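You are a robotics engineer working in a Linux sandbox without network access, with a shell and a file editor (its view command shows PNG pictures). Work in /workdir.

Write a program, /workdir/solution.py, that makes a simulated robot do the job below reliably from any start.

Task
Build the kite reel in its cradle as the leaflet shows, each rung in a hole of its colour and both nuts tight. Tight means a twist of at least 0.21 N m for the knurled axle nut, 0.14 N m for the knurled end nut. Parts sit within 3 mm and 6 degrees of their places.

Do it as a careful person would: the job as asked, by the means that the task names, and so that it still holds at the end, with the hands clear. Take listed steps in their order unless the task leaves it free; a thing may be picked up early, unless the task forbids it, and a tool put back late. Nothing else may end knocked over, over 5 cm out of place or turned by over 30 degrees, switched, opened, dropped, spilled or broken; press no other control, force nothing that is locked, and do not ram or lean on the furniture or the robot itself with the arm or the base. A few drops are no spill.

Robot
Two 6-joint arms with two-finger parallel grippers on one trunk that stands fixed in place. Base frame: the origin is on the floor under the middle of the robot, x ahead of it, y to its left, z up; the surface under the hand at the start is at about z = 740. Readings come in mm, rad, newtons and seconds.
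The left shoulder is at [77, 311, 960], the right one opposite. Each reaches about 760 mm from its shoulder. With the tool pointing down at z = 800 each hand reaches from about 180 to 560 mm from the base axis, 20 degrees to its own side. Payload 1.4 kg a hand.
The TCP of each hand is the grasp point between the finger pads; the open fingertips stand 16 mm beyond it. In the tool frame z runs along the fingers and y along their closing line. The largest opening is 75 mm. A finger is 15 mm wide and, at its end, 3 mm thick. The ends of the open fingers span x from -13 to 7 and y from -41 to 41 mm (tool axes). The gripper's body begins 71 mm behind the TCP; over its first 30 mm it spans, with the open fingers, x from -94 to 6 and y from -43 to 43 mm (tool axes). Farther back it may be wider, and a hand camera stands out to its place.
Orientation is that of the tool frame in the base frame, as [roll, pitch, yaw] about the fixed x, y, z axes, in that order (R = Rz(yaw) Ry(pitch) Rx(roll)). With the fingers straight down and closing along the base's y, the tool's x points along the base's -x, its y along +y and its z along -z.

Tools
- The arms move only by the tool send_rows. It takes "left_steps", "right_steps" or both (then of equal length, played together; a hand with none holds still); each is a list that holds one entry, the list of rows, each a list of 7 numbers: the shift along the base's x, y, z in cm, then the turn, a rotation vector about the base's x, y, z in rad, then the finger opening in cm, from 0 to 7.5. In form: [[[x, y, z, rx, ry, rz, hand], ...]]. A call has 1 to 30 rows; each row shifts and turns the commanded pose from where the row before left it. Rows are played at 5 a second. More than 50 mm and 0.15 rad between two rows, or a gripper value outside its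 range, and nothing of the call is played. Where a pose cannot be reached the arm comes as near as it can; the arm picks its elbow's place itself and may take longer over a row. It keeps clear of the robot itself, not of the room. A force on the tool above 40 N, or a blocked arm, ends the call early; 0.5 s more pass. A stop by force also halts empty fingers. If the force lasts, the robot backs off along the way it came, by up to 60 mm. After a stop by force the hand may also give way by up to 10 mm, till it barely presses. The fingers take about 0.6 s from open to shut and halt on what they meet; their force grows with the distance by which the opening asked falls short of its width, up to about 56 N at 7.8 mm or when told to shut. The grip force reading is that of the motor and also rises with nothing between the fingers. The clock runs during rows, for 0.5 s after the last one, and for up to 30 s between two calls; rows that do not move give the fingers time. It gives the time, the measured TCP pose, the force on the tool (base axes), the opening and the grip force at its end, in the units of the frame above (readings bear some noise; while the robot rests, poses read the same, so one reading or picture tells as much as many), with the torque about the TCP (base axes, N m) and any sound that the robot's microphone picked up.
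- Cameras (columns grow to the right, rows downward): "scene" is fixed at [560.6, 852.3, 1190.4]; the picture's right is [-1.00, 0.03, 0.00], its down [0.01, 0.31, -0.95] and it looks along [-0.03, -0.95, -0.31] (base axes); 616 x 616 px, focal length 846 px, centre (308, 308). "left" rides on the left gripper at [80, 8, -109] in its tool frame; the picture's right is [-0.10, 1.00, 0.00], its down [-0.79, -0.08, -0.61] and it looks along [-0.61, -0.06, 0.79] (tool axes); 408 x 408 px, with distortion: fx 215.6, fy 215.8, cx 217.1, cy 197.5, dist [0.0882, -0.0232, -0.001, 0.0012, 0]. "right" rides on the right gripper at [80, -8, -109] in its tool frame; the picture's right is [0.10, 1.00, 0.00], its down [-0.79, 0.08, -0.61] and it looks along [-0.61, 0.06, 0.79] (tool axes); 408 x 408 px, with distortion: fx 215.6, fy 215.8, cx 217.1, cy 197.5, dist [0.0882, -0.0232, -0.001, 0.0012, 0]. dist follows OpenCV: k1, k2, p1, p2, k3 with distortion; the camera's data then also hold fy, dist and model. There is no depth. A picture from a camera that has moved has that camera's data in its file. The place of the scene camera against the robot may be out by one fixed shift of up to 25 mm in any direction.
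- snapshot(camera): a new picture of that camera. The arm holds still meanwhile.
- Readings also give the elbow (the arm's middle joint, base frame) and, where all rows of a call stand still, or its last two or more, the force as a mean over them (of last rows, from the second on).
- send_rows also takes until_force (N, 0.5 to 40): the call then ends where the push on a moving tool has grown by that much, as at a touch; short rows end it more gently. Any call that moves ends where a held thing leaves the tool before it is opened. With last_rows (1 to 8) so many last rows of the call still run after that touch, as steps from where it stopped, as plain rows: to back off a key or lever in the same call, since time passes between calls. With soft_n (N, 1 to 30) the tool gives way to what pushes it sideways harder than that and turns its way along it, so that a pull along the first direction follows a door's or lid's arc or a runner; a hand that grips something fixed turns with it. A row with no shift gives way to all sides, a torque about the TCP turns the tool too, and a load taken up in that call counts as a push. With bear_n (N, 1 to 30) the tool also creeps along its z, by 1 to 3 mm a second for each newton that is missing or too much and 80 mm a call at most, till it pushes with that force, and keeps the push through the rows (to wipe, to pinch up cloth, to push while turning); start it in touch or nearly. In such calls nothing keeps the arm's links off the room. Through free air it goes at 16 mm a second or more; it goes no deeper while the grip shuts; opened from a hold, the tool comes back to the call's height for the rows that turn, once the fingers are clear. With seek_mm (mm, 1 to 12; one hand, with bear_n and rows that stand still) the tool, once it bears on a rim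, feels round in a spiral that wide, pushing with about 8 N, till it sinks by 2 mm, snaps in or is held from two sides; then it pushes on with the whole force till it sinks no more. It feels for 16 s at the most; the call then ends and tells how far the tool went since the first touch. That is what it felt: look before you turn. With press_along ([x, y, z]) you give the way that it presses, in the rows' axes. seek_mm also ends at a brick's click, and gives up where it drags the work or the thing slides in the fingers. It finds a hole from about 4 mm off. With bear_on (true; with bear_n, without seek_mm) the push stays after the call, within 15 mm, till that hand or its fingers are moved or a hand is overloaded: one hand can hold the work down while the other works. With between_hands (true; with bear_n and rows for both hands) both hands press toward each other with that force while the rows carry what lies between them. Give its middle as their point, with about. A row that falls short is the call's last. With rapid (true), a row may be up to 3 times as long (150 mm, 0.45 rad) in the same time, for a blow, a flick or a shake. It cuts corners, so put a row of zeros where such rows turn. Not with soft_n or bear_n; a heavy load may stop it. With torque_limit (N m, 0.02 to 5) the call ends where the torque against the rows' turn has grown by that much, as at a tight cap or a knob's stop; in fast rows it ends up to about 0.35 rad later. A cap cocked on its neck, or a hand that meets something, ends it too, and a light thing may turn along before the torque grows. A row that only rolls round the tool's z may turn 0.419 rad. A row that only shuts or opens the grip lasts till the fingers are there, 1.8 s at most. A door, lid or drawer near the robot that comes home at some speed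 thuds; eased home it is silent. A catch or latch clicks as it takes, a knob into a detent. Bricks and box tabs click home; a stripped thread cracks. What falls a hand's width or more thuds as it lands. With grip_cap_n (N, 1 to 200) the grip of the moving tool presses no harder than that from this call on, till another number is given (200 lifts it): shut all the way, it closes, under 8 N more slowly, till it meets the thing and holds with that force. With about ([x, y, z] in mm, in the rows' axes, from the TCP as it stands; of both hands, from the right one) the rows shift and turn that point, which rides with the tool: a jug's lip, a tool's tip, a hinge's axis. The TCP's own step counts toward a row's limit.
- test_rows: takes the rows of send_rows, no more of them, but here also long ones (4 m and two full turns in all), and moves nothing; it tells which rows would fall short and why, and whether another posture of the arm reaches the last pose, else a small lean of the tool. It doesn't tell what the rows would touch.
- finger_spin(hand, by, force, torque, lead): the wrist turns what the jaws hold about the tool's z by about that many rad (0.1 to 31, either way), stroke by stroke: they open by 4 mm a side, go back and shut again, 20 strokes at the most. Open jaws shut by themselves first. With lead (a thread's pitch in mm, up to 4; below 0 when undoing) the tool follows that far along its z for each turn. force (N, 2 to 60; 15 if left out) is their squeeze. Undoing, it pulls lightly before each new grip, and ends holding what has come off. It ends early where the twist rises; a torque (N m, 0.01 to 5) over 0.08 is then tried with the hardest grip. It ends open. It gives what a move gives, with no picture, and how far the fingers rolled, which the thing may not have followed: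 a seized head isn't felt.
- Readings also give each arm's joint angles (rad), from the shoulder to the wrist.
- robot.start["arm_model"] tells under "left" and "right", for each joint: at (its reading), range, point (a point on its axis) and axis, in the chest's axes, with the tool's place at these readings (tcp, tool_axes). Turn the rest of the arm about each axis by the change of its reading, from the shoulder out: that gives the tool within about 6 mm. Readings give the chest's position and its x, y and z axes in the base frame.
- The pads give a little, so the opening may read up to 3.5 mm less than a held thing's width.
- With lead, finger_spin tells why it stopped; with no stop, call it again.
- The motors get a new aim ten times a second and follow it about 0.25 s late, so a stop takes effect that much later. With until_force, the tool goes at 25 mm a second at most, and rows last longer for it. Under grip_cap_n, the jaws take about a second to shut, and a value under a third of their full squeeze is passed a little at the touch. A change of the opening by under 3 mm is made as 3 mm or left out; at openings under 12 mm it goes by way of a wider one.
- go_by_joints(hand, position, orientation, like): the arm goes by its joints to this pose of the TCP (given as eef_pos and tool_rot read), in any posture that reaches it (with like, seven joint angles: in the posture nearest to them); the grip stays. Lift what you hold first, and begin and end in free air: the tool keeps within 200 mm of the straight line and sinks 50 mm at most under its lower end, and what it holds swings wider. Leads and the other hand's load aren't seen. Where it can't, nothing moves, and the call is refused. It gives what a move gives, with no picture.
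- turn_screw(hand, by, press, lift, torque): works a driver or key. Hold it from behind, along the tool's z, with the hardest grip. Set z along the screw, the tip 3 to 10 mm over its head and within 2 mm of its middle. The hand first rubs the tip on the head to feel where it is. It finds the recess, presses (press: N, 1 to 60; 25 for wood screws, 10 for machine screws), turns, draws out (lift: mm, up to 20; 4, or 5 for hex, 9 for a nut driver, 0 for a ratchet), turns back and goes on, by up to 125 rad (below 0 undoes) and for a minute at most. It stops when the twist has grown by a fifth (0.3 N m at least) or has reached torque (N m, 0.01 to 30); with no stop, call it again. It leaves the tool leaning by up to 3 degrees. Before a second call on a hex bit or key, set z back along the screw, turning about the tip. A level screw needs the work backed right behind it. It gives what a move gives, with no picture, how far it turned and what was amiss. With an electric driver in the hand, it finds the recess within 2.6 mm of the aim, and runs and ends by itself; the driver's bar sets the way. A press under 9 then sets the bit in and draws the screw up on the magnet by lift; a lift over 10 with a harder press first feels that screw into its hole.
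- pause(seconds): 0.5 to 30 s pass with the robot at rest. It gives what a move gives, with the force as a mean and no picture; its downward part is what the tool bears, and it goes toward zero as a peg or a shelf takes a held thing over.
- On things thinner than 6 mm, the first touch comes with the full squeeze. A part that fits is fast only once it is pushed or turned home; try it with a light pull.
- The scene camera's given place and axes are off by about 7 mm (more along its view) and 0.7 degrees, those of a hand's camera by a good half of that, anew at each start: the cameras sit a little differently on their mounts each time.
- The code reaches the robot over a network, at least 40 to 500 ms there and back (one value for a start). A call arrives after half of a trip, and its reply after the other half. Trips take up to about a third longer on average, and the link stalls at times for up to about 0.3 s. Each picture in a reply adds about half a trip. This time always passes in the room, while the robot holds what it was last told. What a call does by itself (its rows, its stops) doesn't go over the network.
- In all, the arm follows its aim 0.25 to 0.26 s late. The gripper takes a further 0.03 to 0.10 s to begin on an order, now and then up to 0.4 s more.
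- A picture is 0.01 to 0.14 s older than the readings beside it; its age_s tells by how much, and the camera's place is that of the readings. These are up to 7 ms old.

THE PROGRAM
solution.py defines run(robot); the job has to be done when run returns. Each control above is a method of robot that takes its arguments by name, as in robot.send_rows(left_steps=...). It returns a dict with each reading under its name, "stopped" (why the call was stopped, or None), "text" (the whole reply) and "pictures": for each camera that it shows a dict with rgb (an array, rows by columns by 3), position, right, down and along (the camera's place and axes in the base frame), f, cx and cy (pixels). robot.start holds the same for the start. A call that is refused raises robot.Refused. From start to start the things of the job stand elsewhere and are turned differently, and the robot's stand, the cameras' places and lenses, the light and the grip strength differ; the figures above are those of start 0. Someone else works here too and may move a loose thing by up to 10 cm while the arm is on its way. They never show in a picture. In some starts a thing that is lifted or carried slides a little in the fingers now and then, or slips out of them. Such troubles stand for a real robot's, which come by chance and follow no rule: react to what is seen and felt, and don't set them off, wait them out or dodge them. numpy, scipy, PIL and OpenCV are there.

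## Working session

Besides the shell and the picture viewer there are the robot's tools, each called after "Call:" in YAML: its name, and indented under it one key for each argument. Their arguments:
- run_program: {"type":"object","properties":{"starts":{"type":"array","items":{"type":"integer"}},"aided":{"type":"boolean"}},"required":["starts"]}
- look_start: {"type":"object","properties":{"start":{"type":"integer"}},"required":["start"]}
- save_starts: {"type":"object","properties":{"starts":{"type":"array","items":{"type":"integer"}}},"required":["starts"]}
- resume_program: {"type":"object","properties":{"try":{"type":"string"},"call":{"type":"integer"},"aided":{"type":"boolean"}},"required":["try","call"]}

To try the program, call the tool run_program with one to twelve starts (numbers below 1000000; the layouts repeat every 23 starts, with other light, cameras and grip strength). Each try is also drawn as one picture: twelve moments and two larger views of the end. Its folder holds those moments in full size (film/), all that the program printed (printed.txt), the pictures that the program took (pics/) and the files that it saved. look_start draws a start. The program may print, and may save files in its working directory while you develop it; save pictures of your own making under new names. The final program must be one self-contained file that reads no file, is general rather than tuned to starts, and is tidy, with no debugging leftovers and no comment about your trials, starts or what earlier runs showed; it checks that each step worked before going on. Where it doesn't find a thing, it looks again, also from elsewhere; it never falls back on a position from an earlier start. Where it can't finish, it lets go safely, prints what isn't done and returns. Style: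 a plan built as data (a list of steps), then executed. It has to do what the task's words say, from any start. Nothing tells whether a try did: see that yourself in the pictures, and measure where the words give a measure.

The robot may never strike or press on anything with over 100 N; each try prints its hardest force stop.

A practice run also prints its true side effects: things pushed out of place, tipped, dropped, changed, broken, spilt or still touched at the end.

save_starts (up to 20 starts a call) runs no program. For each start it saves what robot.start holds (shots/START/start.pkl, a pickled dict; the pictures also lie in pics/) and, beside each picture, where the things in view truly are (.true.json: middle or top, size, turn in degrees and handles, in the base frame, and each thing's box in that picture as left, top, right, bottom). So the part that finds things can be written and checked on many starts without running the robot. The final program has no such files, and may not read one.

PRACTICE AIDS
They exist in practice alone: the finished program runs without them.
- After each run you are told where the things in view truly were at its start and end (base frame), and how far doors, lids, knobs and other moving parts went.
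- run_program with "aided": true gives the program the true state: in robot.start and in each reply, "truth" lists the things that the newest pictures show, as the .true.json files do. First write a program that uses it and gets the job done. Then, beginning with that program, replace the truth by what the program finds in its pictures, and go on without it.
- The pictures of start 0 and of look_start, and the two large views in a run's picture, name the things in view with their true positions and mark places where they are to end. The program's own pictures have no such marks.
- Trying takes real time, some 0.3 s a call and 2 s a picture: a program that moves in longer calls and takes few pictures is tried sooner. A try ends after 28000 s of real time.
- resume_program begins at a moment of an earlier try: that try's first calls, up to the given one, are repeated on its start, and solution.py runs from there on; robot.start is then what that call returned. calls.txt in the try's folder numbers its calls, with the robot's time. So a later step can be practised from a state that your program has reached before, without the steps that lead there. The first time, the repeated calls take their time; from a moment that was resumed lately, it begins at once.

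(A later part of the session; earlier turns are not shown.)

```bash
cd /workdir; cat src/50*.py src/60*.py
```

```text
# ----------------------------------------------------------------------------
# Moving an arm
# ----------------------------------------------------------------------------
class Trouble(Exception):
    """A step did not go as it should."""


class Lost(Trouble):
    """A part is not where it was taken to be."""


class Stopped(Trouble):
    """The robot ended a move early."""


LINK_RADIUS = 42.0
ROOMY = 30.0
NOWHERE = np.empty((0, 6))
RANDOM = np.random.default_rng(0)


def line(first, last, step):
    """Poses along the straight way between two, the first left out."""
    swing = rotation_between(first, last)
    count = int(np.ceil(max(norm(place(last) - place(first)), 200 * norm(swing), 1e-6) / step))
    share = np.arange(1, count + 1)[:, None] / count
    poses = shift(place(first) + share * (place(last) - place(first)))
    poses[:, :3, :3] = Rotation.from_rotvec(share * swing).as_matrix() @ first[:3, :3]
    return poses


class Arm:
    """One arm, in true coordinates. What it carries is its load, at the pose grasp in the tool frame."""

    def __init__(self, robot, hand):
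        self.robot, self.hand, self.model = robot, hand, ArmModel(hand)
        self.load, self.grasp = None, None
        self.slack = np.zeros(6)
        self.note(robot.start)
        self.sync()
        self.opening = min(self.gap, 75.0)
        self.model.read_mount = inverse(self.read) @ camera_pose(robot.start["pictures"][hand])
        self.model.set(self.model.errors)

    def note(self, reply):
        self.read = shift(reply[self.hand + "_eef_pos"])
        self.read[:3, :3] = Rotation.from_euler("xyz", reply[self.hand + "_tool_rot"]).as_matrix()
        self.gap, self.squeeze = reply[self.hand + "_finger_gap"], reply[self.hand + "_finger_force"]
        self.moment = np.array(reply[self.hand + "_moment"], float)

    @property
    def q(self):
        return self.model.true_joints(self.read) + self.slack

    @property
    def tool(self):
        return self.model.tool(self.q)

    @property
    def aimed(self):
        return self.model.tool(self.aim)

    def sync(self):
        """Takes the aim to be where the tool is; only right while it presses on nothing."""
        self.aim, self.read_aim = self.q, self.read

    def bearing(self, points):
        away = np.asarray(points)[..., :2] - place(self.model.base)[:2]
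        return np.arctan2(away[..., 1], away[..., 0])

    def posture(self, swing, reach, height, tilt):
        """Joint angles with the tool in line with the arm, from the arm's base."""
        return joints(turn(Z, swing) @ shift(reach, 0, height) @ leaning(0, tilt))[0]

    def solids(self, gap=None):
        carried = self.load.solids(self.grasp) if self.load else []
        return hand_solids(self.hand, self.gap if gap is None else gap) + carried

    def bones(self, q):
        """Shoulder, elbow, forearm end and wrist."""
        frames = [self.model.base @ frame for frame in links(q)[:3]]
        return np.stack([0 * place(frames[0]) + place(self.model.base)] + [place(frame) for frame in frames], -2)

    def points(self, q=None):
        """The arm as an obstacle to the other one."""
        q = self.q if q is None else q
        bones = self.bones(q)
        spine = np.vstack([np.linspace(a, b, 8) for a, b in zip(bones, bones[1:])])
        skin = (spine[:, None] + LINK_RADIUS * np.r_[np.eye(3), -np.eye(3)]).reshape(-1, 3)
        corners = [(solid.corners[:, None] + solid.corners).reshape(-1, 3) / 2 for solid in self.solids()]
        return np.vstack([skin, carry(self.model.tool(q), np.unique(np.vstack(corners).round(-1), axis=0))])

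    def clearance(self, q, cloud, solids=None):
        """For each set of joint angles, the least room between the arm and the cloud or the bench."""
        solids = self.solids() if solids is None else solids
        q = np.atleast_2d(q)
        if len(q) > 200:
            return np.concatenate([self.clearance(part, cloud, solids) for part in np.array_split(q, 2)])
        tool = self.model.tool(q)
        corners = np.vstack([solid.corners for solid in solids])
        world = carry(tool, corners)
        room = np.minimum(world[..., 2].min(-1) - BENCH, ROOMY)
        near = cloud[((cloud > world.min((0, 1)) - ROOMY) & (cloud < world.max((0, 1)) + ROOMY)).all(-1)]
        local = carry(inverse(tool), near)
        pose, point = np.nonzero(((local > corners.min(0) - ROOMY) & (local < corners.max(0) + ROOMY)).all(-1))
        local = local[pose, point]
        for solid in solids:
            np.minimum.at(room, pose, solid.distance(local))
        tall = cloud[cloud[:, 2] > BENCH + 75][::2]
        bones = self.bones(q)
        for a, b in zip(bones.swapaxes(0, 1)[1:], bones.swapaxes(0, 1)[2:]) if len(tall) else ():
            away, along = tall - a[:, None], (b - a)[:, None]
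            share = np.clip((away * along).sum(-1, keepdims=True) / (along**2).sum(-1, keepdims=True), 0, 1)
            room = np.minimum(room, norm(away - share * along, axis=-1).min(-1) - LINK_RADIUS)
        return room

    def play(self, q, openings=None, hold=0, **options):
        """Sends the arm through these joint angles, from where it was last aimed."""
        q = np.reshape(q, (-1, 6))
        motor, swing, slack = q.copy(), self.aim[0], self.aim[0] - self.model.true_joints(self.read_aim)[0]
        for row in motor:
            if abs(row[0] - swing) > 0.3 * SWING_BACKLASH:
                swing, slack = row[0], -SWING_BACKLASH * np.sign(row[0] - swing)
            row[0] -= slack
        reads = [self.read_aim, *self.model.read_tool(motor)]
        rows = []
        for a, b, opening in zip(reads, reads[1:], openings or [self.opening] * len(q)):
            step = np.r_[(place(b) - place(a)) / 10, rotation_between(a, b)]
            count = int(max(norm(step[:3]) / 4.5, norm(step[3:]) / 0.14)) + 1
            self.opening = opening
            rows += [np.r_[step / count, opening / 10].tolist()] * count
        rows += [[0.0] * 6 + [self.opening / 10]] * hold
        swing, before = self.q[0], self.q[0] - self.slack[0]
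        for first in range(0, len(rows), 30):
            reply = self.robot.send_rows(**{self.hand + "_steps": [rows[first:first + 30]]}, **options)
            self.note(reply)
            stopped = reply["stopped"] or ("held back by its reach or by the other arm" if "out of reach" in reply["text"] else "")
            if stopped:
                break
        after = self.q[0] - self.slack[0]
        for angle in [a for a in motor[:, 0] if min(abs(a - before), abs(a - after)) > 2 * SWING_BACKLASH] + [after]:
            swing = np.clip(swing, angle - SWING_BACKLASH, angle + SWING_BACKLASH)
        self.slack = np.r_[swing - after, np.zeros(5)]
        self.aim, self.read_aim = q[-1] if len(q) else self.aim, reads[-1]
        if stopped:
            self.sync()
        if self.load and (self.gap < 0.5 * self.load.kind.width or "left the tool" in stopped):
            kind, self.load = self.load.kind, None
            self.set_fingers(min(kind.width + 12, 75))
            raise Lost(f"the {kind.name} slipped out of the fingers")
        if stopped:
            raise Stopped(f"the {self.hand} arm was {stopped.split(';')[0]}")

    def feel_for_hole(self):
        """Has the robot search round with the load, which bears on a rim, and push it in."""
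        with suppress(Stopped):
            self.play(NOWHERE, hold=3, bear_n=5, seek_mm=4, press_along=[0, 0, -1])
        self.sync()

    def set_fingers(self, opening, **options):
        if opening != self.opening or options:
            self.opening = float(opening)
            self.play(NOWHERE, hold=1, **options)

    def slide(self, tool, step=12.0, hold=0):
        """A straight move of the aim."""
        q, possible = self.model.solve(line(self.aimed, tool, step), spare=-3.0)
        if not possible[-1]:
            raise Trouble(f"the {self.hand} arm cannot reach that far")
        self.play(q, hold=hold)

    def settle(self, tool, step=12.0, within=1.0, tries=3):
        """A straight move through free air that ends where the tool is measured to be there."""
        for _ in range(tries):
            self.sync()
            self.slide(tool, step, hold=1)
            if norm((place(self.tool) - place(tool)) * [1, 1, 0.7]) < within:
                break
        self.sync()

    def retreats(self, q):
        """Postures beside, behind and above q, with the tool turned alike."""
        aside = np.vstack([circle(50, count=6), np.outer([0, -120, -230], [1, 0, 0])]) @ turn(Z, q[0])[:3, :3].T
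        tools = shift(np.vstack([aside + [0, 0, up] for up in (25, 80, 160, 250)])) @ self.model.tool(q)
        vias, possible = self.model.solve(tools)
        return vias[possible & (place(tools)[:, 2] < BENCH + 380)]

    def between(self, a, b, step):
        """Joint angles from a to b, easing in and out."""
        length = max(norm(place(self.model.tool(a)) - place(self.model.tool(b))), 260 * np.abs(b - a).max())
        share = np.linspace(0, 1, int(1.4 * length / step) + 3)[1:, None]
        return a + (b - a) * share**2 * (3 - 2 * share)

    def route(self, goal, cloud, margin):
        """The shortest chain of postures to the goal that keeps the margin, or None."""
        ends = np.array([self.q, goal])
        vias = np.vstack([self.retreats(q) for q in ends] + [self.posture(q[0], 300, 90, 1.0)[None] for q in ends])
        nodes = np.vstack([ends, vias[self.clearance(vias, cloud) > 0.6 * margin]])
        spots, spare = place(self.model.tool(nodes)), self.clearance(ends, cloud)
        cost = 80 + norm(spots[:, None] - spots, axis=-1) + 120 * norm(nodes[:, None] - nodes, axis=-1)
        checked = set()
        while True:
            total, before = dijkstra(cost, indices=1, return_predecessors=True)
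            if np.isinf(total[0]):
                return None
            way = [0]
            while way[-1] != 1:
                way.append(before[way[-1]])
            fresh = [pair for pair in zip(way, way[1:]) if pair not in checked]
            if not fresh:
                return nodes[way]
            i, j = fresh[0]
            q = self.between(nodes[i], nodes[j], 16)
            gone = norm(place(self.model.tool(q))[:, None] - spots[:2], axis=-1)
            if np.any(self.clearance(q, cloud) < np.minimum(margin, (spare - 1.5 + 0.15 * gone).min(-1))):
                cost[i, j] = cost[j, i] = np.inf
            checked |= {(i, j), (j, i)}

    def travel(self, goal, cloud, margin=20.0):
        way = self.route(goal, cloud, margin)
        way = self.route(goal, cloud, margin / 2.5) if way is None else way
        if way is None:
            raise Trouble(f"the {self.hand} arm has no clear way")
        self.sync()
        step = 32.0 if self.load else 44.0
        self.play(np.vstack([self.between(a, b, step) for a, b in zip(way, way[1:])]), hold=2)
        self.sync()
        if norm(place(self.tool) - place(self.model.tool(goal))) > 20:
            raise Stopped(f"the {self.hand} arm did not arrive")

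    def look(self):
        picture = self.robot.snapshot(camera=self.hand)["pictures"][self.hand]
        return View(picture, self.model, self.hand, self.gap, self.slack)

    def viewpoints(self, points, distance, elevation, azimuth, roll=0.0, count=3000):
        """Joint angles from which the camera sees all the points. Each range is (low, high)."""
        distance, elevation, azimuth, sway, dip, roll = (
            RANDOM.uniform(*span, count) for span in (distance, elevation, azimuth, (-0.7, 0.7), (0, 0.65), (-roll, roll)))
        ray = np.stack([np.cos(elevation) * np.cos(azimuth), np.cos(elevation) * np.sin(azimuth), -np.sin(elevation)], -1)
        tools = leaning(azimuth + sway, CAMERA_SQUINT + dip - elevation, roll)
        tools[:, :3, 3] = points.mean(0) - distance[:, None] * ray - place(tools @ self.model.mount)
        q, possible = self.model.solve(tools, spare=5.0)
        q, tools = q[possible], tools[possible]
        ahead = carry(inverse(tools @ self.model.mount), points)
        seen = (np.abs(ahead[..., :2]) < 0.72 * ahead[..., 2:]).all(-1)
        for solid in self.solids()[:3]:
            seen &= ~solid.hides(carry(inverse(tools), points), place(self.model.mount), 4.0)
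        return q[seen.all(-1)]


# ----------------------------------------------------------------------------
# Getting to know the arms and the bench
# ----------------------------------------------------------------------------
PARKED = (-0.45, 230, 70, 0.3)
FACING_WALL = (0.0, 400, 150, 1.2)
# Postures to look over the bench from: inward swing, reach, height over the shoulder, tilt.
NEAR_LOOKS = [(0.0, 300, 80, 0.15), (0.25, 370, 80, 0.3), (0.5, 310, 80, 0.3)]
FAR_LOOKS = [(0.55, 480, 60, 0.45), (0.25, 490, 50, 0.42), (0.0, 470, 50, 0.36)]


class Workshop:
    """The two arms and all that is known about the bench."""

    def __init__(self, robot):
        self.arms = [Arm(robot, hand) for hand in ("right", "left")]
        self.disc, self.bench = None, None
        self.views, self.parts = [], []

    def other(self, arm):
        return self.arms[arm is self.arms[0]]

    def standing(self, without=None):
        return [part for part in self.parts if part is not without and all(part is not arm.load for arm in self.arms)]

    def loose(self, kind):
        return [part for part in self.parts if part.kind is kind and not part.fitted]

    def supposing(self, part, moved):
        """The workshop as it would be with that part moved."""
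        shop = copy(self)
        shop.parts = [moved if each is part else each for each in self.parts]
        return shop

    def cloud(self, arm, without=None):
        """Points on all that the arm must not touch, with a wide berth for the other arm's upper part."""
        other = self.other(arm).points()
        points = [other, other[other[:, 0] < 380] + [0, 45 * SIDE[arm.hand], 0]] + [part.points() for part in self.standing(without)]
        points += [] if self.disc is None else [carry(self.disc, REEL_POINTS)]
        return np.vstack(points + ([self.bench.points(self.parts)] if self.bench else []))

    def screens(self, without=None):
        """The bodies that may hide a thing from a camera."""
        return [solid for part in self.standing(without) for solid in part.solids()] + [DISC.solid.at(self.disc @ shift(0, 0, -7))]

    def strike(self, arm, posture):
        swing, *rest = posture
        q = arm.posture(-SIDE[arm.hand] * swing, *rest)
        if np.abs(q - arm.q).max() > 0.06:
            arm.travel(q, self.cloud(arm))

    def park(self, arm):
        self.strike(arm, PARKED)

    def ring_pixels(self, view):
        """Where the rings lie in a view, numbered as in the other views; None if they don't show."""
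        seen = sight_disc(view)
        if seen is None:
            return None
        if self.disc is None:
            self.disc = shift(*place(seen)[:2], DISC_TOP) @ turn(Z, yaw_of(seen))
        quarters = np.round(rotation_between(seen, self.disc)[2] / (np.pi / 2))
        return view.project(carry(seen @ turn(Z, quarters * np.pi / 2), HOLES))

    def calibrate_arm(self, arm):
        """Finds the arm's errors from its own fingertips and from the rings, coming nearer as they get known."""
        tips, rings = [], []

        def look():
            self.views.append(arm.look())
            pixels = self.ring_pixels(self.views[-1])
            rings.extend([] if pixels is None else [(self.views[-1], pixels)])

        def refit():
            while True:
                self.disc, off = calibrate(arm.model, self.disc, rings, tips, loose=arm is self.arms[0])
                if len(rings) <= 5 or off.max() < 0.4:
                    return
                del rings[off.argmax()]

        for swing in (0.0, 0.4, -0.3):
            self.strike(arm, (swing, *FACING_WALL[1:]))
            for opening in (75, 36):
                arm.set_fingers(opening)
                view = arm.look()
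                seen = sight_fingers(view)
                tips += [] if seen is None else [(view, *seen)]
            if len(tips) >= 2:
                break
        arm.set_fingers(0)
        for posture in NEAR_LOOKS + [(swing, 400, 110, 0.55) for swing in (0.3, 0.6, 0.9, 0.0)]:
            if posture in NEAR_LOOKS or not rings:
                self.strike(arm, posture)
                look()
        if not rings or not tips:
            raise Trouble(f"the {arm.hand} camera does not find the reel or its own fingers")
        for distance, margin in [((270, 340), 30)] * 2 + [((210, 280), 20)] * 3 + [((170, 230), 10)] * 8:
            if len(rings) >= 9 and margin == 10:
                break
            refit()
            bearing = arm.bearing(place(self.disc))
            q = arm.viewpoints(carry(self.disc, 1.2 * HOLES), distance, rad([25, 70]), bearing + rad([-45, 45]), roll=0.5)
            wide = self.cloud(arm) + [0, 0, margin]
            wide = np.vstack([wide + offset for offset in circle(margin, count=4)])
            q = q[:400][(arm.clearance(q[:400], wide) > 25) & (place(arm.model.tool(q[:400]))[:, 2] > BENCH + 125 + margin)]
            if len(q):
                novelty = norm((q[:, None] - [view.q for view, _ in rings]) * [2, 1, 1, 1, 1, 0.7], axis=-1).min(-1)
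                arm.travel(q[novelty.argmax()], wide)
                look()
        if len(rings) < 6:
            raise Trouble(f"the {arm.hand} camera sees the reel too poorly")
        refit()
        wood = carry(self.disc, circle(30))
        arm.model.wood = np.median(np.vstack([lookup(view.colour, view.project(wood)) for view, _ in rings]), axis=0)
        self.look_over(arm, FAR_LOOKS)
        for view in self.views:
            view.locate()

    def look_over(self, arm, postures):
        arm.set_fingers(0)
        for posture in postures:
            self.strike(arm, posture)
            self.views.append(arm.look())
        self.park(arm)

    def peer(self, arm, spot, distance, elevation):
        """A list with a picture of the spot, or an empty one if the arm finds no free place to take it from."""
        cloud, screens = self.cloud(arm), self.screens()
        q = arm.viewpoints(spot + circle(50, count=4), distance, rad(elevation), arm.bearing(spot) + rad([-50, 50]))[:80]
        q = q[(arm.clearance(q, cloud) > 25) & (place(arm.model.tool(q))[:, 2] > BENCH + 130)] if len(q) else q
        if not len(q):
            return []
        eyes = place(arm.model.tool(q) @ arm.model.mount)
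        arm.travel(q[sum(solid.hides(eyes, spot, 3.0) for solid in screens).argmin()], cloud)
        return [arm.look()]

    def look_closer(self, spots):
        """Takes a picture of each spot from above, with the nearer arm."""
        for arm in self.arms:
            for spot in spots:
                if arm is min(self.arms, key=lambda arm: norm(spot - place(arm.model.base))):
                    self.views += self.peer(arm, spot, (200, 320), (45, 85))
            self.park(arm)

    def inspect(self, spot):
        """Pictures of a spot on the reel from the side, by both arms."""
        views = []
        for arm in self.arms:
            views += self.peer(arm, spot, (170, 250), (20, 40))
            self.park(arm)
        return views

    def missing(self):
        return [kind for kind, count in KIT.items() if count > sum(part.kind is kind for part in self.parts)]

    def find_parts(self, kinds):
        """Finds the loose parts of these kinds anew in the pictures at hand."""
        for kind in kinds:
            def wanted(spot):
                return self.bench.wanted(spot) and all(apart(Part(kind, shift(spot)), part) for part in self.parts)

            known = self.loose(kind)
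            self.parts = [part for part in self.parts if part not in known]
            count = KIT[kind] - sum(part.kind is kind for part in self.parts)
            self.parts += find(kind, count, self.views, wanted, self.screens(), [part.pose for part in known]) if count else []
        for part in (part for kind in RUNGS.values() if kind in kinds for part in self.loose(kind)):
            score, again = examine(part.kind, [part.pose], self.views, self.screens(part))
            part.pose = bedded(again).pose if score > 0.4 else part.pose
        self.bench.note_under(part for part in self.parts if not part.fitted)

    def take_stock(self):
        """Maps the bench and finds all loose parts, looking from more places while some are missing."""
        self.bench = BenchMap(self.views, self.disc)
        self.find_parts(list(KIT))
        for radius in (200, 300, 130):
            if self.missing():
                spots = carry(self.disc, circle(radius, BENCH - DISC_TOP, 10) @ turn(Z, radius)[:3, :3])
                self.look_closer([spot for spot in spots if self.bench.wanted(spot)])
                self.find_parts(self.missing())

    def find_again(self, part):
        """Finds a part anew that has just been moved to about its noted pose."""
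        self.views = []
        self.look_closer([place(part.pose)] * 3)
        self.find_parts([part.kind])
        if part.kind in self.missing():
            raise Lost(f"the {part.kind.name} is not where it was left")

    def survey_again(self):
        self.views = []
        for arm in self.arms:
            self.look_over(arm, NEAR_LOOKS + FAR_LOOKS)
        self.take_stock()
```

```bash
cd /workdir; cat src/70*.py src/75*.py
```

```text
# ----------------------------------------------------------------------------
# Choosing grips
# ----------------------------------------------------------------------------
LEAST_ROOM = 1.8
HEADINGS = turn(Z, rad(np.arange(0, 360, 5)))
HOVER = (30, 33)
RETREAT = (55, 8)
STROKE_STEP = rad(7.5)


@dataclass
class Seat:
    """Where a part is to rest, the heights over that at which it may catch, and the marks of the reel to steer by."""
    pose: np.ndarray
    snags: list
    marks: list

    @property
    def rise(self):
        return self.snags[0]


@dataclass
class Choice:
    """A way to take a part: with which arm, the tool's pose in the part's frame, and how wide to open."""
    cost: float
    arm: Arm
    part: Part
    grip: np.ndarray
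    opening: float


def grip_pose(kind, tilt, bite, lead):
    tool = leaning(0, rad(tilt))
    return shift(-lead, 0, kind.height / 2 - bite - carry(tool, FINGER.corners)[:, 2].min()) @ tool


def grips(kind, tilts, bites, leads):
    """Grips in the kind's own frame, each with a cost for being less liked, the cheapest first."""
    ranked = [(i + 3 * j + k, grip_pose(kind, tilt, bite, lead))
              for (i, tilt), (j, bite), (k, lead) in product(enumerate(tilts), enumerate(bites), enumerate(leads))]
    return sorted(ranked, key=lambda entry: entry[0])


def release_height(kind, grip):
    """How far above its seat a part is let go, so that the fingers stay clear of what it will rest on."""
    return max(0.0, 0.5 - kind.height / 2 - carry(grip, FINGER.corners)[:, 2].min())


def way_in(tools):
    """The poses that a hand passes to take a part and lift it."""
    return np.stack([drawn(tools, *way) for way in ((0, 0), (0, 6), (12, 16), HOVER, (0, 30))], -3)


def way_down(tools, rise):
    """The poses that a hand passes to lower a part and leave it."""
    heights = np.linspace(0, rise + 10, int(rise / 35) + 3)
    return np.stack([drawn(tools, 0, up) for up in heights] + [drawn(tools, *RETREAT)], -3)


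def strain(arm, ways, cloud, opening):
    """For each way through tool poses, how tight, awkward and stretched it is; infinite where the arm can't follow it."""
    q, possible = arm.model.solve(ways)
    able, cost = possible.all(-1), np.full(len(ways), np.inf)
    solids = hand_solids(arm.hand, opening)
    if able.any():
        able[able] = arm.clearance(q[able, 0], cloud, solids) > LEAST_ROOM
    if able.any():
        q = q[able]
        room = arm.clearance(q.reshape(-1, 6), cloud, solids).reshape(q.shape[:2])
        tight = np.where(room > LEAST_ROOM, np.maximum(12 - room, 0) ** 2 / 12, np.inf).mean(1)
        cost[able] = tight + 2 * (q[..., 4] ** 2).max(1) + 0.45 / q[..., 2].min(1) ** 2
    return cost


def seating_costs(arm, kind, grip, seat, cloud):
    """The tool's pose on letting go and its strain, for each heading."""
    tools = drawn(seat.pose @ HEADINGS @ grip, 0, release_height(kind, grip))
    return tools, strain(arm, way_down(tools, seat.rise), cloud, kind.width + 12)


def blindness(arm, tools, part, screens):
    """A cost for each tool pose from which other parts hide this one from the hand's camera."""
    eyes = place(np.stack([tools, drawn(tools, *HOVER)]) @ arm.model.mount).reshape(-1, 3)
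    near = [solid for solid in screens if solid.distance(place(part.pose)) < 170]
    hidden = np.any([solid.hides(eyes, place(part.pose), 2.0) for solid in near] + [np.zeros(len(eyes), bool)], 0)
    return 4 * hidden.reshape(2, -1).sum(0)


def choose(shop, parts, seat=None):
    """The easiest way to take one of the parts to the seat, or without a seat just to lift it; None if there is none."""
    kind, best, lowest_cost = parts[0].kind, None, np.inf
    ranked = grips(kind, kind.tilts, kind.bites, kind.leads)
    if seat is None:
        ranked += grips(kind, (35, 20, 5), kind.bites[:2], (4,)) + grips(kind, (72, 77, 82), (10,), (12,))
    clouds = {(arm, part): shop.cloud(arm, part) for arm in shop.arms for part in parts}
    screens = {part: shop.screens(part) for part in parts}
    for (rank, grip), arm in product(ranked, shop.arms):
        onward = None if seat else 0.0
        for part, (narrow, spare) in product(parts, enumerate((18, 10))):
            for flip in (0, np.pi) if kind.reversible and tilt_of(part.pose) > 1 else (0,):
                if rank + 2 * narrow + (2 if onward is None else np.min(onward)) > lowest_cost:
                    continue
                options = turn(X, flip) @ HEADINGS @ grip
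                cost = rank + 2 * narrow + strain(arm, way_in(part.pose @ options), clouds[arm, part], kind.width + spare)
                if cost.min() >= lowest_cost:
                    continue
                if onward is None:
                    onward = seating_costs(arm, kind, grip, seat, clouds[arm, part])[1]
                    onward = np.tile(onward.reshape(kind.turns, -1).min(0), kind.turns)
                cost += onward + blindness(arm, part.pose @ options, part, screens[part])
                if cost.min() < lowest_cost:
                    lowest_cost = cost.min()
                    best = Choice(lowest_cost, arm, part, options[cost.argmin()], kind.width + spare)
    return best


def handy(shop, part, pose, seat):
    """Whether the part could be taken to its seat if it lay at that pose."""
    moved = Part(part.kind, pose)
    return choose(shop.supposing(part, moved), [moved], seat) is not None


def choose_strokes(shop, nut, travel):
    """The arm and its poses in the nut's frame for turning it clockwise, from the start of a stroke to its end."""
    best, headings = (np.inf, None, None), turn(Z, STROKE_STEP * np.arange(48))
    for arm, (rank, tilt) in product(shop.arms, enumerate((68, 62, 56))):
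        options = headings @ grip_pose(nut.kind, tilt, nut.kind.bites[0] + 1, 4.5)
        tools = nut.pose @ options
        ways = np.stack([tools, drawn(tools, 0, -travel), drawn(tools, *HOVER)], -3)
        cost = strain(arm, ways, shop.cloud(arm, nut), nut.kind.width + 12)
        for count in range(6, 15, 2):
            strokes = (np.arange(len(tools))[:, None] - np.arange(count + 1)) % len(tools)
            total = cost[strokes].max(1) + 0.7 * rank + 90 / count
            if total.min() < best[0]:
                best = (total.min(), arm, options[strokes[total.argmin()]])
    return best[1:]


@dataclass
class Drag:
    """A way to pull a flat part along under the shut fingertips: the tool's first pose and how far to go."""
    arm: Arm
    part: Part
    tool: np.ndarray
    pull: np.ndarray


def touching(arm, spot):
    """Tool poses, rolled as need be to keep the camera up, with the shut fingertips on the spot."""
    sway, tilt, roll = rad(np.array(list(product(range(-60, 61, 10), range(40, 71, 5), range(-105, 106, 15)))).T)
    tools = leaning(arm.bearing(spot) + sway, tilt, roll)
    tips = carry(tools, np.array([(x, y, z) for x, z in ((7.3, 14.8), (-5, 16)) for y in (-3, 3)]))
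    return shift(spot - np.c_[tips.mean(1)[:, :2], tips[..., 2].min(1)]) @ tools


def choose_drag(shop, part, seat):
    """A way to pull a flat part to a bare spot from which it can be taken to its seat, or None."""
    kind, middle = part.kind, place(part.pose)
    spots = GRID[::3, ::3].reshape(-1, 3) + [0, 0, kind.height / 2 - 8]
    pulls = (spots - middle)[shop.bench.room(shop.standing(part))[::3, ::3].ravel() > kind.radius + 3]
    pulls = pulls[(norm(pulls, axis=1) > 30) & (norm(pulls, axis=1) < 130)]
    for arm in sorted(shop.arms, key=lambda arm: norm(middle - place(arm.model.base))):
        cloud, outward = shop.cloud(arm, part), unit((middle - place(arm.model.base)) * [1, 1, 0])
        tools = touching(arm, middle + [0, 0, kind.drums[0].high] - 0.2 * kind.radius * outward)
        cost = strain(arm, np.stack([tools, drawn(tools, 0, 8), drawn(tools, *HOVER)], -3), cloud, 0)
        tools = tools[np.argsort(cost)[:min(30, np.isfinite(cost).sum())]]
        out = norm((middle + pulls - place(arm.model.base))[:, :2], axis=1)
        order = np.argsort(norm(pulls, axis=1) + 3 * np.maximum(out - 680, 0) - 25 * unit(pulls) @ -outward)
        in_the_way = np.vstack([other.points() for other in shop.standing(part)] + [GRID[shop.bench.cradle]])
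        failed = np.full((1, 3), np.inf)
        for pull in pulls[order[:80]] if len(tools) else ():
            steps = np.linspace(0, 1, 7)[:, None] * pull
            low = in_the_way[in_the_way[:, 2] < middle[2] + kind.height]
            if norm(failed - pull, axis=1).min() < 20 or norm((low - middle - steps[1:, None])[..., :2], axis=-1).min() < kind.radius:
                continue
            cost = strain(arm, shift(np.vstack([steps, pull + [0, 0, 30]])) @ tools[:, None], cloud, 0)
            if np.isfinite(cost.min()):
                if handy(shop, part, shift(middle + pull), seat):
                    return Drag(arm, part, tools[cost.argmin()], pull)
                failed = np.vstack([failed, pull])
    return None


# ----------------------------------------------------------------------------
# Taking parts and putting them in
# ----------------------------------------------------------------------------
CLEAR_OF_ENTRY = 7.0
HOME = 1.1
# Ways in which a part may have slipped in the fingers: along the tool's x and z, and round the closing line.
SLIPS = [(0, 0, 0), (5, 3, 0), (-5, -3, 0), (9, 6, 0), (-3, 5, 0), (0, 0, 14), (0, 0, -14), (5, 3, 14), (5, 3, -14)]


def go_to(shop, arm, tool, without=None):
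    q, possible = arm.model.solve(tool, spare=0.0)
    if not possible:
        raise Trouble(f"the {arm.hand} arm cannot reach that far")
    arm.travel(q, shop.cloud(arm, without))


def recheck(shop, part, views, spread, anchored=True):
    """Corrects a part's pose by new views; false if it isn't there."""
    subject = Subject(part.kind.drums, part.pose, spread, shop.screens(part))
    fit_poses(views, [subject], slide=9, anchored=anchored)
    there = agreement(subject) > 0.25
    part.pose = subject.pose if there else part.pose
    return there


def take(shop, choice):
    """Grips a part, looking at it on the way, and lifts it."""
    arm, part, kind = choice.arm, choice.part, choice.part.kind
    upright = tilt_of(part.pose) < 0.1
    spread = leeway(2.5, 1.0, 0.5, 1.0 * (kind is CHEEK) + 1e-3) if upright else leeway(2.5, 2.5, 5)
    arm.set_fingers(choice.opening)
    go_to(shop, arm, drawn(part.pose @ choice.grip, *HOVER), part)
    tool, views = part.pose @ choice.grip, []
    for _ in range(3):
        views.insert(0, arm.look())
        before = place(part.pose)
        if not recheck(shop, part, views[:1] + views[1:][-1:], spread):
            arm.slide(drawn(tool, *HOVER))
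            raise Lost(f"the {kind.name} is no longer where it was")
        tool = shift((place(part.pose) - before) * [1, 1, not upright]) @ tool
        if len(views) > 1 and norm(place(arm.tool) - place(tool)) < 2.0:
            break
        arm.sync()
        if len(views) == 1:
            arm.slide(drawn(tool, 0, 8))
        arm.settle(tool, step=6, within=1.2)
    arm.set_fingers(0, grip_cap_n=kind.squeeze)
    if not -4.0 < arm.gap - kind.width < 3.0:
        arm.set_fingers(choice.opening)
        arm.slide(drawn(tool, *HOVER))
        raise Lost(f"the fingers did not close on the {kind.name}")
    arm.load, arm.grasp = part, inverse(arm.tool) @ part.pose
    arm.grasp[1, 3] = 0.0
    arm.slide(drawn(arm.aimed, 0, 32), step=7)


def watch(shop, arm, mark):
    """Brings the other arm's camera to see the load and the mark under it, across this arm's line of sight."""
    watcher, kind = shop.other(arm), arm.load.kind
    skin = kind.skin[kind.skin[:, 2] < 25 - kind.height / 2]
    rim = carry(arm.tool @ arm.grasp, skin[norm(skin[:, :2], axis=1) > 0.55 * min(kind.drums[0].radius, 16)][::5])
    below = mark + circle(6, count=6)
    middle = (mark + place(arm.tool @ arm.grasp)) / 2
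    watcher.set_fingers(0)
    q = watcher.viewpoints(middle + np.r_[np.eye(3), -np.eye(3)] * max(35, kind.radius), (160, 290),
                           rad([30, 48] if kind is CHEEK else [10, 35]), watcher.bearing(mark) + rad([-70, 70]), roll=0.3, count=6000)
    eyes = place(watcher.model.tool(q) @ watcher.model.mount)
    screens = [solid.at(arm.tool) for solid in hand_solids(arm.hand, arm.gap)] + shop.screens()[:-1]
    screens = [solid for solid in screens if solid.distance(mark) < 150]
    seen = [1 - np.mean([np.any([solid.hides(eyes, point, 1.0) for solid in screens], 0) for point in points], 0) for points in (rim, below)]
    rays, own = unit((eyes - mark) * [1, 1, 0]), unit((place(arm.tool @ arm.model.mount) - mark) * [1, 1, 0])
    merit = seen[0] * (seen[1] + 0.1) * np.abs(np.cross(rays, own)[:, 2]) / norm(eyes - mark, axis=1)
    cloud = shop.cloud(watcher)
    for batch in np.array_split(q[np.argsort(-merit)], len(q) // 100 + 1) if len(q) else ():
        free = batch[watcher.clearance(batch, cloud) > 27]
        if len(free):
            return watcher.travel(free[0], cloud)
    raise Trouble(f"the {watcher.hand} camera finds no place to watch from")


def seated(arm, seat):
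    """The tool's pose, near its present one, that stands the load upright on the seat."""
    kind, held = arm.load.kind, arm.tool @ arm.grasp
    swing = np.cross(held[:3, 2], [0, 0, 1])
    swing = unit(swing) * max(tilt_of(held) - rad(1.2), 0)
    swing[2] = ((yaw_of(seat) - yaw_of(held) + np.pi / 8) % (np.pi / 4) - np.pi / 8) * (kind is CHEEK)
    tool, foot = nudge(np.r_[0, 0, 0, swing]) @ arm.tool, shift(0, 0, -kind.height / 2)
    return shift(place(seat @ foot) - place(tool @ arm.grasp @ foot)) @ tool


def play_in_hand(arm):
    """A gripped part may slide along the pads and swing about their closing line, but hardly across them."""
    pads = turn(Z, np.arctan2(-arm.grasp[1, 0], arm.grasp[1, 1]))[:3, :3]
    return np.kron(np.eye(2), pads) @ np.diag([2.5, 0.7, 2.0, *rad([1.2, 3, 2 * (arm.load.kind is CHEEK) + 1e-3])])


def locate_load(shop, arm, seat, views):
    """Corrects the grasp by what the views show of the load; returns the seat's pose as they see it."""
    kind, middle, fits = arm.load.kind, shift(place(arm.grasp)), []
    screens = views[0].own_hand + (shop.screens() if seat.marks is RINGS else [])
    for x, z, swing in SLIPS:
        grasp = middle @ shift(x, 0, z) @ turn(Y, rad(swing)) @ inverse(middle) @ arm.grasp
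        held = Subject(kind.drums, arm.tool @ grasp, play_in_hand(arm), screens)
        marks = Subject(seat.marks, shop.disc, leeway(2.5, 1.0, 0.1, 2) if seat.marks is RINGS else leeway(3, 0.5, 0.1), screens)
        fit_poses(views, [held, marks], slide=9)
        fits.append((agreement(held), held.pose, marks.pose))
        if fits[0][0] > 0.48:
            break
    score, held, reel = max(fits, key=lambda fit: fit[0] + 0.04 * (fit is fits[0]))
    if score < 0.2:
        raise Trouble(f"the {kind.name} does not show in the fingers")
    arm.grasp = inverse(arm.tool) @ held
    return reel @ inverse(shop.disc) @ seat.pose


def line_up(shop, arm, seat, offset):
    """Hovers the load over its entry as both cameras see it; returns the seat's pose as they see it."""
    for _ in range(4):
        pose = shift(offset) @ locate_load(shop, arm, seat, [arm.look(), shop.other(arm).look()])
        entry = drawn(seated(arm, pose), 0, seat.rise)
        near = norm((place(entry) - place(arm.tool))[:2]) < 3 and norm(rotation_between(entry, arm.tool)) < rad(2.5)
        arm.sync()
        arm.slide(drawn(entry, 0, CLEAR_OF_ENTRY + 3), step=6)
        arm.sync()
        arm.slide(drawn(entry, 0, CLEAR_OF_ENTRY - 3 * near), step=4, hold=1)
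        if near:
            break
    arm.sync()
    return pose


def over(tool, goal):
    return tool[2, 3] - goal[2, 3]


def lower(arm, goal, snags):
    """Lowers the load toward the goal till it catches, gently past the snags; returns how far short it stays."""
    stops = np.r_[np.subtract(snags, 4), np.subtract(snags, 8), -3]
    while (left := over(arm.tool, goal)) > HOME:
        height = over(arm.aimed, goal)
        if left - height > (2.8 if np.abs(stops - height).min() < 3 else 4.5):
            break
        arm.slide(drawn(goal, 0, max(height - 16, -3, *stops[stops < height - 1.5])), step=6)
    return left


def stir(arm, size, press):
    """Presses the load down while circling it once and twisting it to and fro."""
    middle = drawn(arm.aimed, 0, over(arm.tool, arm.aimed) - press)
    axis, phase = shift(place(middle @ arm.grasp)), np.linspace(0, 2 * np.pi, 8)
    ring = shift(size * np.cos(phase), size * np.sin(phase), 0) @ axis @ turn(Z, rad(1.5 * size) * np.sin(phase)) @ inverse(axis)
    arm.play(arm.model.solve(np.vstack([ring @ middle, [middle]]))[0])
    arm.slide(drawn(middle, 0, min(press - 2, over(arm.tool, middle))))


def work_in(arm, goal, snags):
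    """Lowers the load and works it free where it catches; returns how far short of the goal it stays."""
    left, sizes = lower(arm, goal, snags), [1.5, 2.5]
    if left > HOME and arm.load.kind in RUNGS.values():
        arm.slide(drawn(arm.aimed, 0, over(arm.tool, arm.aimed) + 1.5))
        arm.feel_for_hole()
        return over(arm.tool, goal)
    while left > HOME and sizes:
        size = sizes.pop(0)
        stir(arm, size, 4 + 2 * size * (left < snags[0] - 10))
        before, left = left, lower(arm, goal, snags)
        sizes = [1.5, 2.5] if left < before - 8 else sizes
    return left


def is_home(shop, arm, seat, left, release):
    """Whether a load that stays that far short of its goal is in; the cameras judge where a catch feels much the same."""
    if seat.marks is AXLE or release > 0 or left > 8:
        return left <= (HOME if arm.load.kind is CHEEK else 3.5)
    arm.slide(drawn(arm.aimed, 0, max(over(arm.tool, arm.aimed) - 0.5, 0)), hold=1)
    pose = locate_load(shop, arm, seat, [arm.look(), shop.other(arm).look()])
    return over(arm.tool @ arm.grasp, pose) < min(3.2, 0.55 * seat.rise)


def let_go(arm, pose):
    """Opens the fingers on a part that rests at the pose, and draws them away."""
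    part, arm.load = arm.load, None
    part.pose = pose
    arm.set_fingers(min(part.kind.width + 12, 75))
    arm.sync()
    arm.slide(drawn(arm.tool, *RETREAT), hold=1)
    return part


def put(shop, arm, seat):
    """Carries the load to its seat on the reel, works it in and lets go."""
    kind = arm.load.kind
    tools, cost = seating_costs(arm, kind, inverse(arm.grasp), seat, shop.cloud(arm))
    cost[np.arange(len(cost)) % (len(cost) // kind.turns) > 0] = np.inf
    if np.isinf(cost.min()):
        raise Trouble(f"the {kind.name} cannot be seated from this grip")
    hover = drawn(tools[cost.argmin()], 0, seat.rise + CLEAR_OF_ENTRY - release_height(kind, inverse(arm.grasp)))
    go_to(shop, arm, drawn(hover, 0, 10 if arm.model.solve(drawn(hover, 0, 10))[1] else 3))
    arm.slide(hover, step=4, hold=1)
    watch(shop, arm, place(seat.pose) + [0, 0, seat.rise - kind.height / 2])
    for offset in np.vstack([np.zeros((2, 3)), circle(1.2, count=5)[[0, 2, 4, 1, 3]]]):
        pose = line_up(shop, arm, seat, offset)
        release = release_height(kind, inverse(arm.grasp))
        upright, snags = drawn(seated(arm, pose), 0, release), np.subtract(seat.snags, release)
        for aside, spin in zip([np.zeros(3), *circle(1.2, count=5)[[0, 2, 4, 1, 3]]], rad([0, 1.5, -1.5, 3, -3, 0])):
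            goal = shift(aside) @ pose @ turn(Z, spin) @ inverse(pose) @ upright
            left = work_in(arm, goal, snags)
            if is_home(shop, arm, seat, left, release):
                return let_go(arm, seat.pose @ turn(Z, rotation_between(seat.pose, pose)[2]))
            if left > snags[0] - 16:
                break
            arm.slide(drawn(goal, 0, left + 9), step=5)
        arm.slide(drawn(goal, 0, snags[0] + CLEAR_OF_ENTRY + 2), step=7, hold=1)
    raise Trouble(f"the {kind.name} does not go in")


def sits(shop, part, views, sure=0.25):
    """Whether the views show the part upright at the height it should have. Notes how the reel has turned."""
    screens = shop.screens(part)
    seen = Subject(part.kind.drums, part.pose, leeway(1.5, 3, 2), screens)
    rings = Subject(RINGS, shop.disc, leeway(2, 1, 0.1, 2), screens)
    fit_poses(views, [seen, rings] if part.kind in RUNGS.values() else [seen], anchored=False)
    if part.kind in RUNGS.values() and agreement(rings) > 0.4:
        shop.disc = shop.disc @ turn(Z, rotation_between(shop.disc, rings.pose)[2])
    return agreement(seen) > sure and abs(over(seen.pose, part.pose)) < 3.5 and tilt_of(seen.pose) < rad(7)


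def centre_on(shop, arm, nut, stroke):
    """Brings the open fingers round a nut on the axle and finds its middle from both ends of the stroke."""
    middle, spread = len(stroke) // 2, leeway(3, 2.5, 0.3)
    go_to(shop, arm, drawn(nut.pose @ stroke[middle], *HOVER), nut)
    views = [arm.look()]
    if not recheck(shop, nut, views, spread):
        raise Lost(f"the {nut.kind.name} is not on the axle")
    arm.settle(nut.pose @ stroke[middle], step=8, within=1.5)
    for swing in (stroke[middle:], stroke[::-1]):
        arm.play(arm.model.solve(nut.pose @ swing[1:])[0], hold=1)
        views.append(arm.look())
    recheck(shop, nut, views, spread, anchored=False)
    nut.pose = shift(place(nut.pose)) @ turn(Z, yaw_of(nut.pose))
    arm.settle(nut.pose @ stroke[0], step=4, within=1.0, tries=2)


def tighten(shop, nut, thread):
    """Turns a nut down its thread, stroke by stroke, till twice in a row it resists with the twist that is asked."""
    floor = DISC_TOP + thread.height
    arm, stroke = choose_strokes(shop, nut, max(nut.pose[2, 3] - floor, 0))
    if arm is None:
        raise Trouble(f"no arm can turn the {nut.kind.name}")
    opening, advance = nut.kind.width + 11, thread.pitch * STROKE_STEP / (2 * np.pi)
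    arm.set_fingers(opening)
    centre_on(shop, arm, nut, stroke)
    resisted, rows_left = 0, (1.4 * max(nut.pose[2, 3] - floor, 0) + 2) / advance
    while resisted < 2 and rows_left > 0:
        way = arm.model.solve(nut.pose @ stroke)[0]
        back = way[np.abs(way - arm.aim).sum(1).argmin()::-1]
        arm.play([arm.aim, *back, way[0]], [opening] * (len(back) + 1) + [0], grip_cap_n=thread.squeeze)
        if abs(arm.gap - nut.kind.width) > 4:
            break
        sunk = np.minimum(advance * np.arange(1, len(stroke)), max(nut.pose[2, 3] - floor, 0))
        try:
            arm.play(arm.model.solve(shift(0, 0, -sunk) @ nut.pose @ stroke[1:])[0], torque_limit=thread.twist)
            resisted = 0
        except Stopped as stop:
            resisted += "torque" in str(stop) or "twist" in str(stop)
        nut.pose, rows_left = shift(0, 0, -sunk[-1]) @ nut.pose, rows_left - len(sunk)
    arm.set_fingers(opening)
    arm.sync()
    arm.slide(drawn(arm.tool, *HOVER), hold=1)
    nut.pose[2, 3] = floor
    return resisted >= 2 and sits(shop, nut, [arm.look()])


def set_down(shop, arm):
    """Puts the load on a bare spot of the bench nearby: a rung on its side, other parts upright."""
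    kind, cloud = arm.load.kind, shop.cloud(arm)
    stance = turn(Z, -yaw_of(inverse(arm.grasp)) + np.pi)
    stance = turn(Y, np.pi / 2) @ stance if kind in RUNGS.values() else stance
    grip = stance @ inverse(arm.grasp)
    height = max(lowest(kind, stance), 1.5 - carry(grip, np.vstack([s.corners for s in arm.solids()[:2]]))[:, 2].min())
    spots, room = GRID[::5, ::5].reshape(-1, 3) + [0, 0, height - 8], shop.bench.room[::5, ::5].ravel()
    for part in shop.standing():
        room = np.minimum(room, norm((spots - place(part.pose))[:, :2], axis=1) - part.kind.radius)
    out = norm((spots - place(arm.model.base))[:, :2], axis=1)
    remote = norm(spots - place(arm.tool), axis=1) + 3 * np.maximum(kind.radius + 35 - room, 0) + 2 * np.maximum(out - 620, 0)
    remote[(room < kind.radius + 12) | (norm((spots - place(shop.disc))[:, :2], axis=1) > 400)] = np.inf
    for spot in spots[np.argsort(remote)[:min(40, np.isfinite(remote).sum())]]:
        tools = shift(spot) @ HEADINGS @ grip
        cost = strain(arm, way_down(tools, 10), cloud, kind.width + 12)
        if cost.min() < 12:
            tool = tools[cost.argmin()]
            go_to(shop, arm, drawn(tool, 0, 20))
            arm.settle(drawn(tool, 0, 10))
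            lower(arm, tool, [4])
            part = let_go(arm, tool @ arm.grasp)
            part.pose[2, 3] = BENCH + lowest(kind, part.pose)
            return part
    raise Trouble(f"there is no room to set the {kind.name} down")
```

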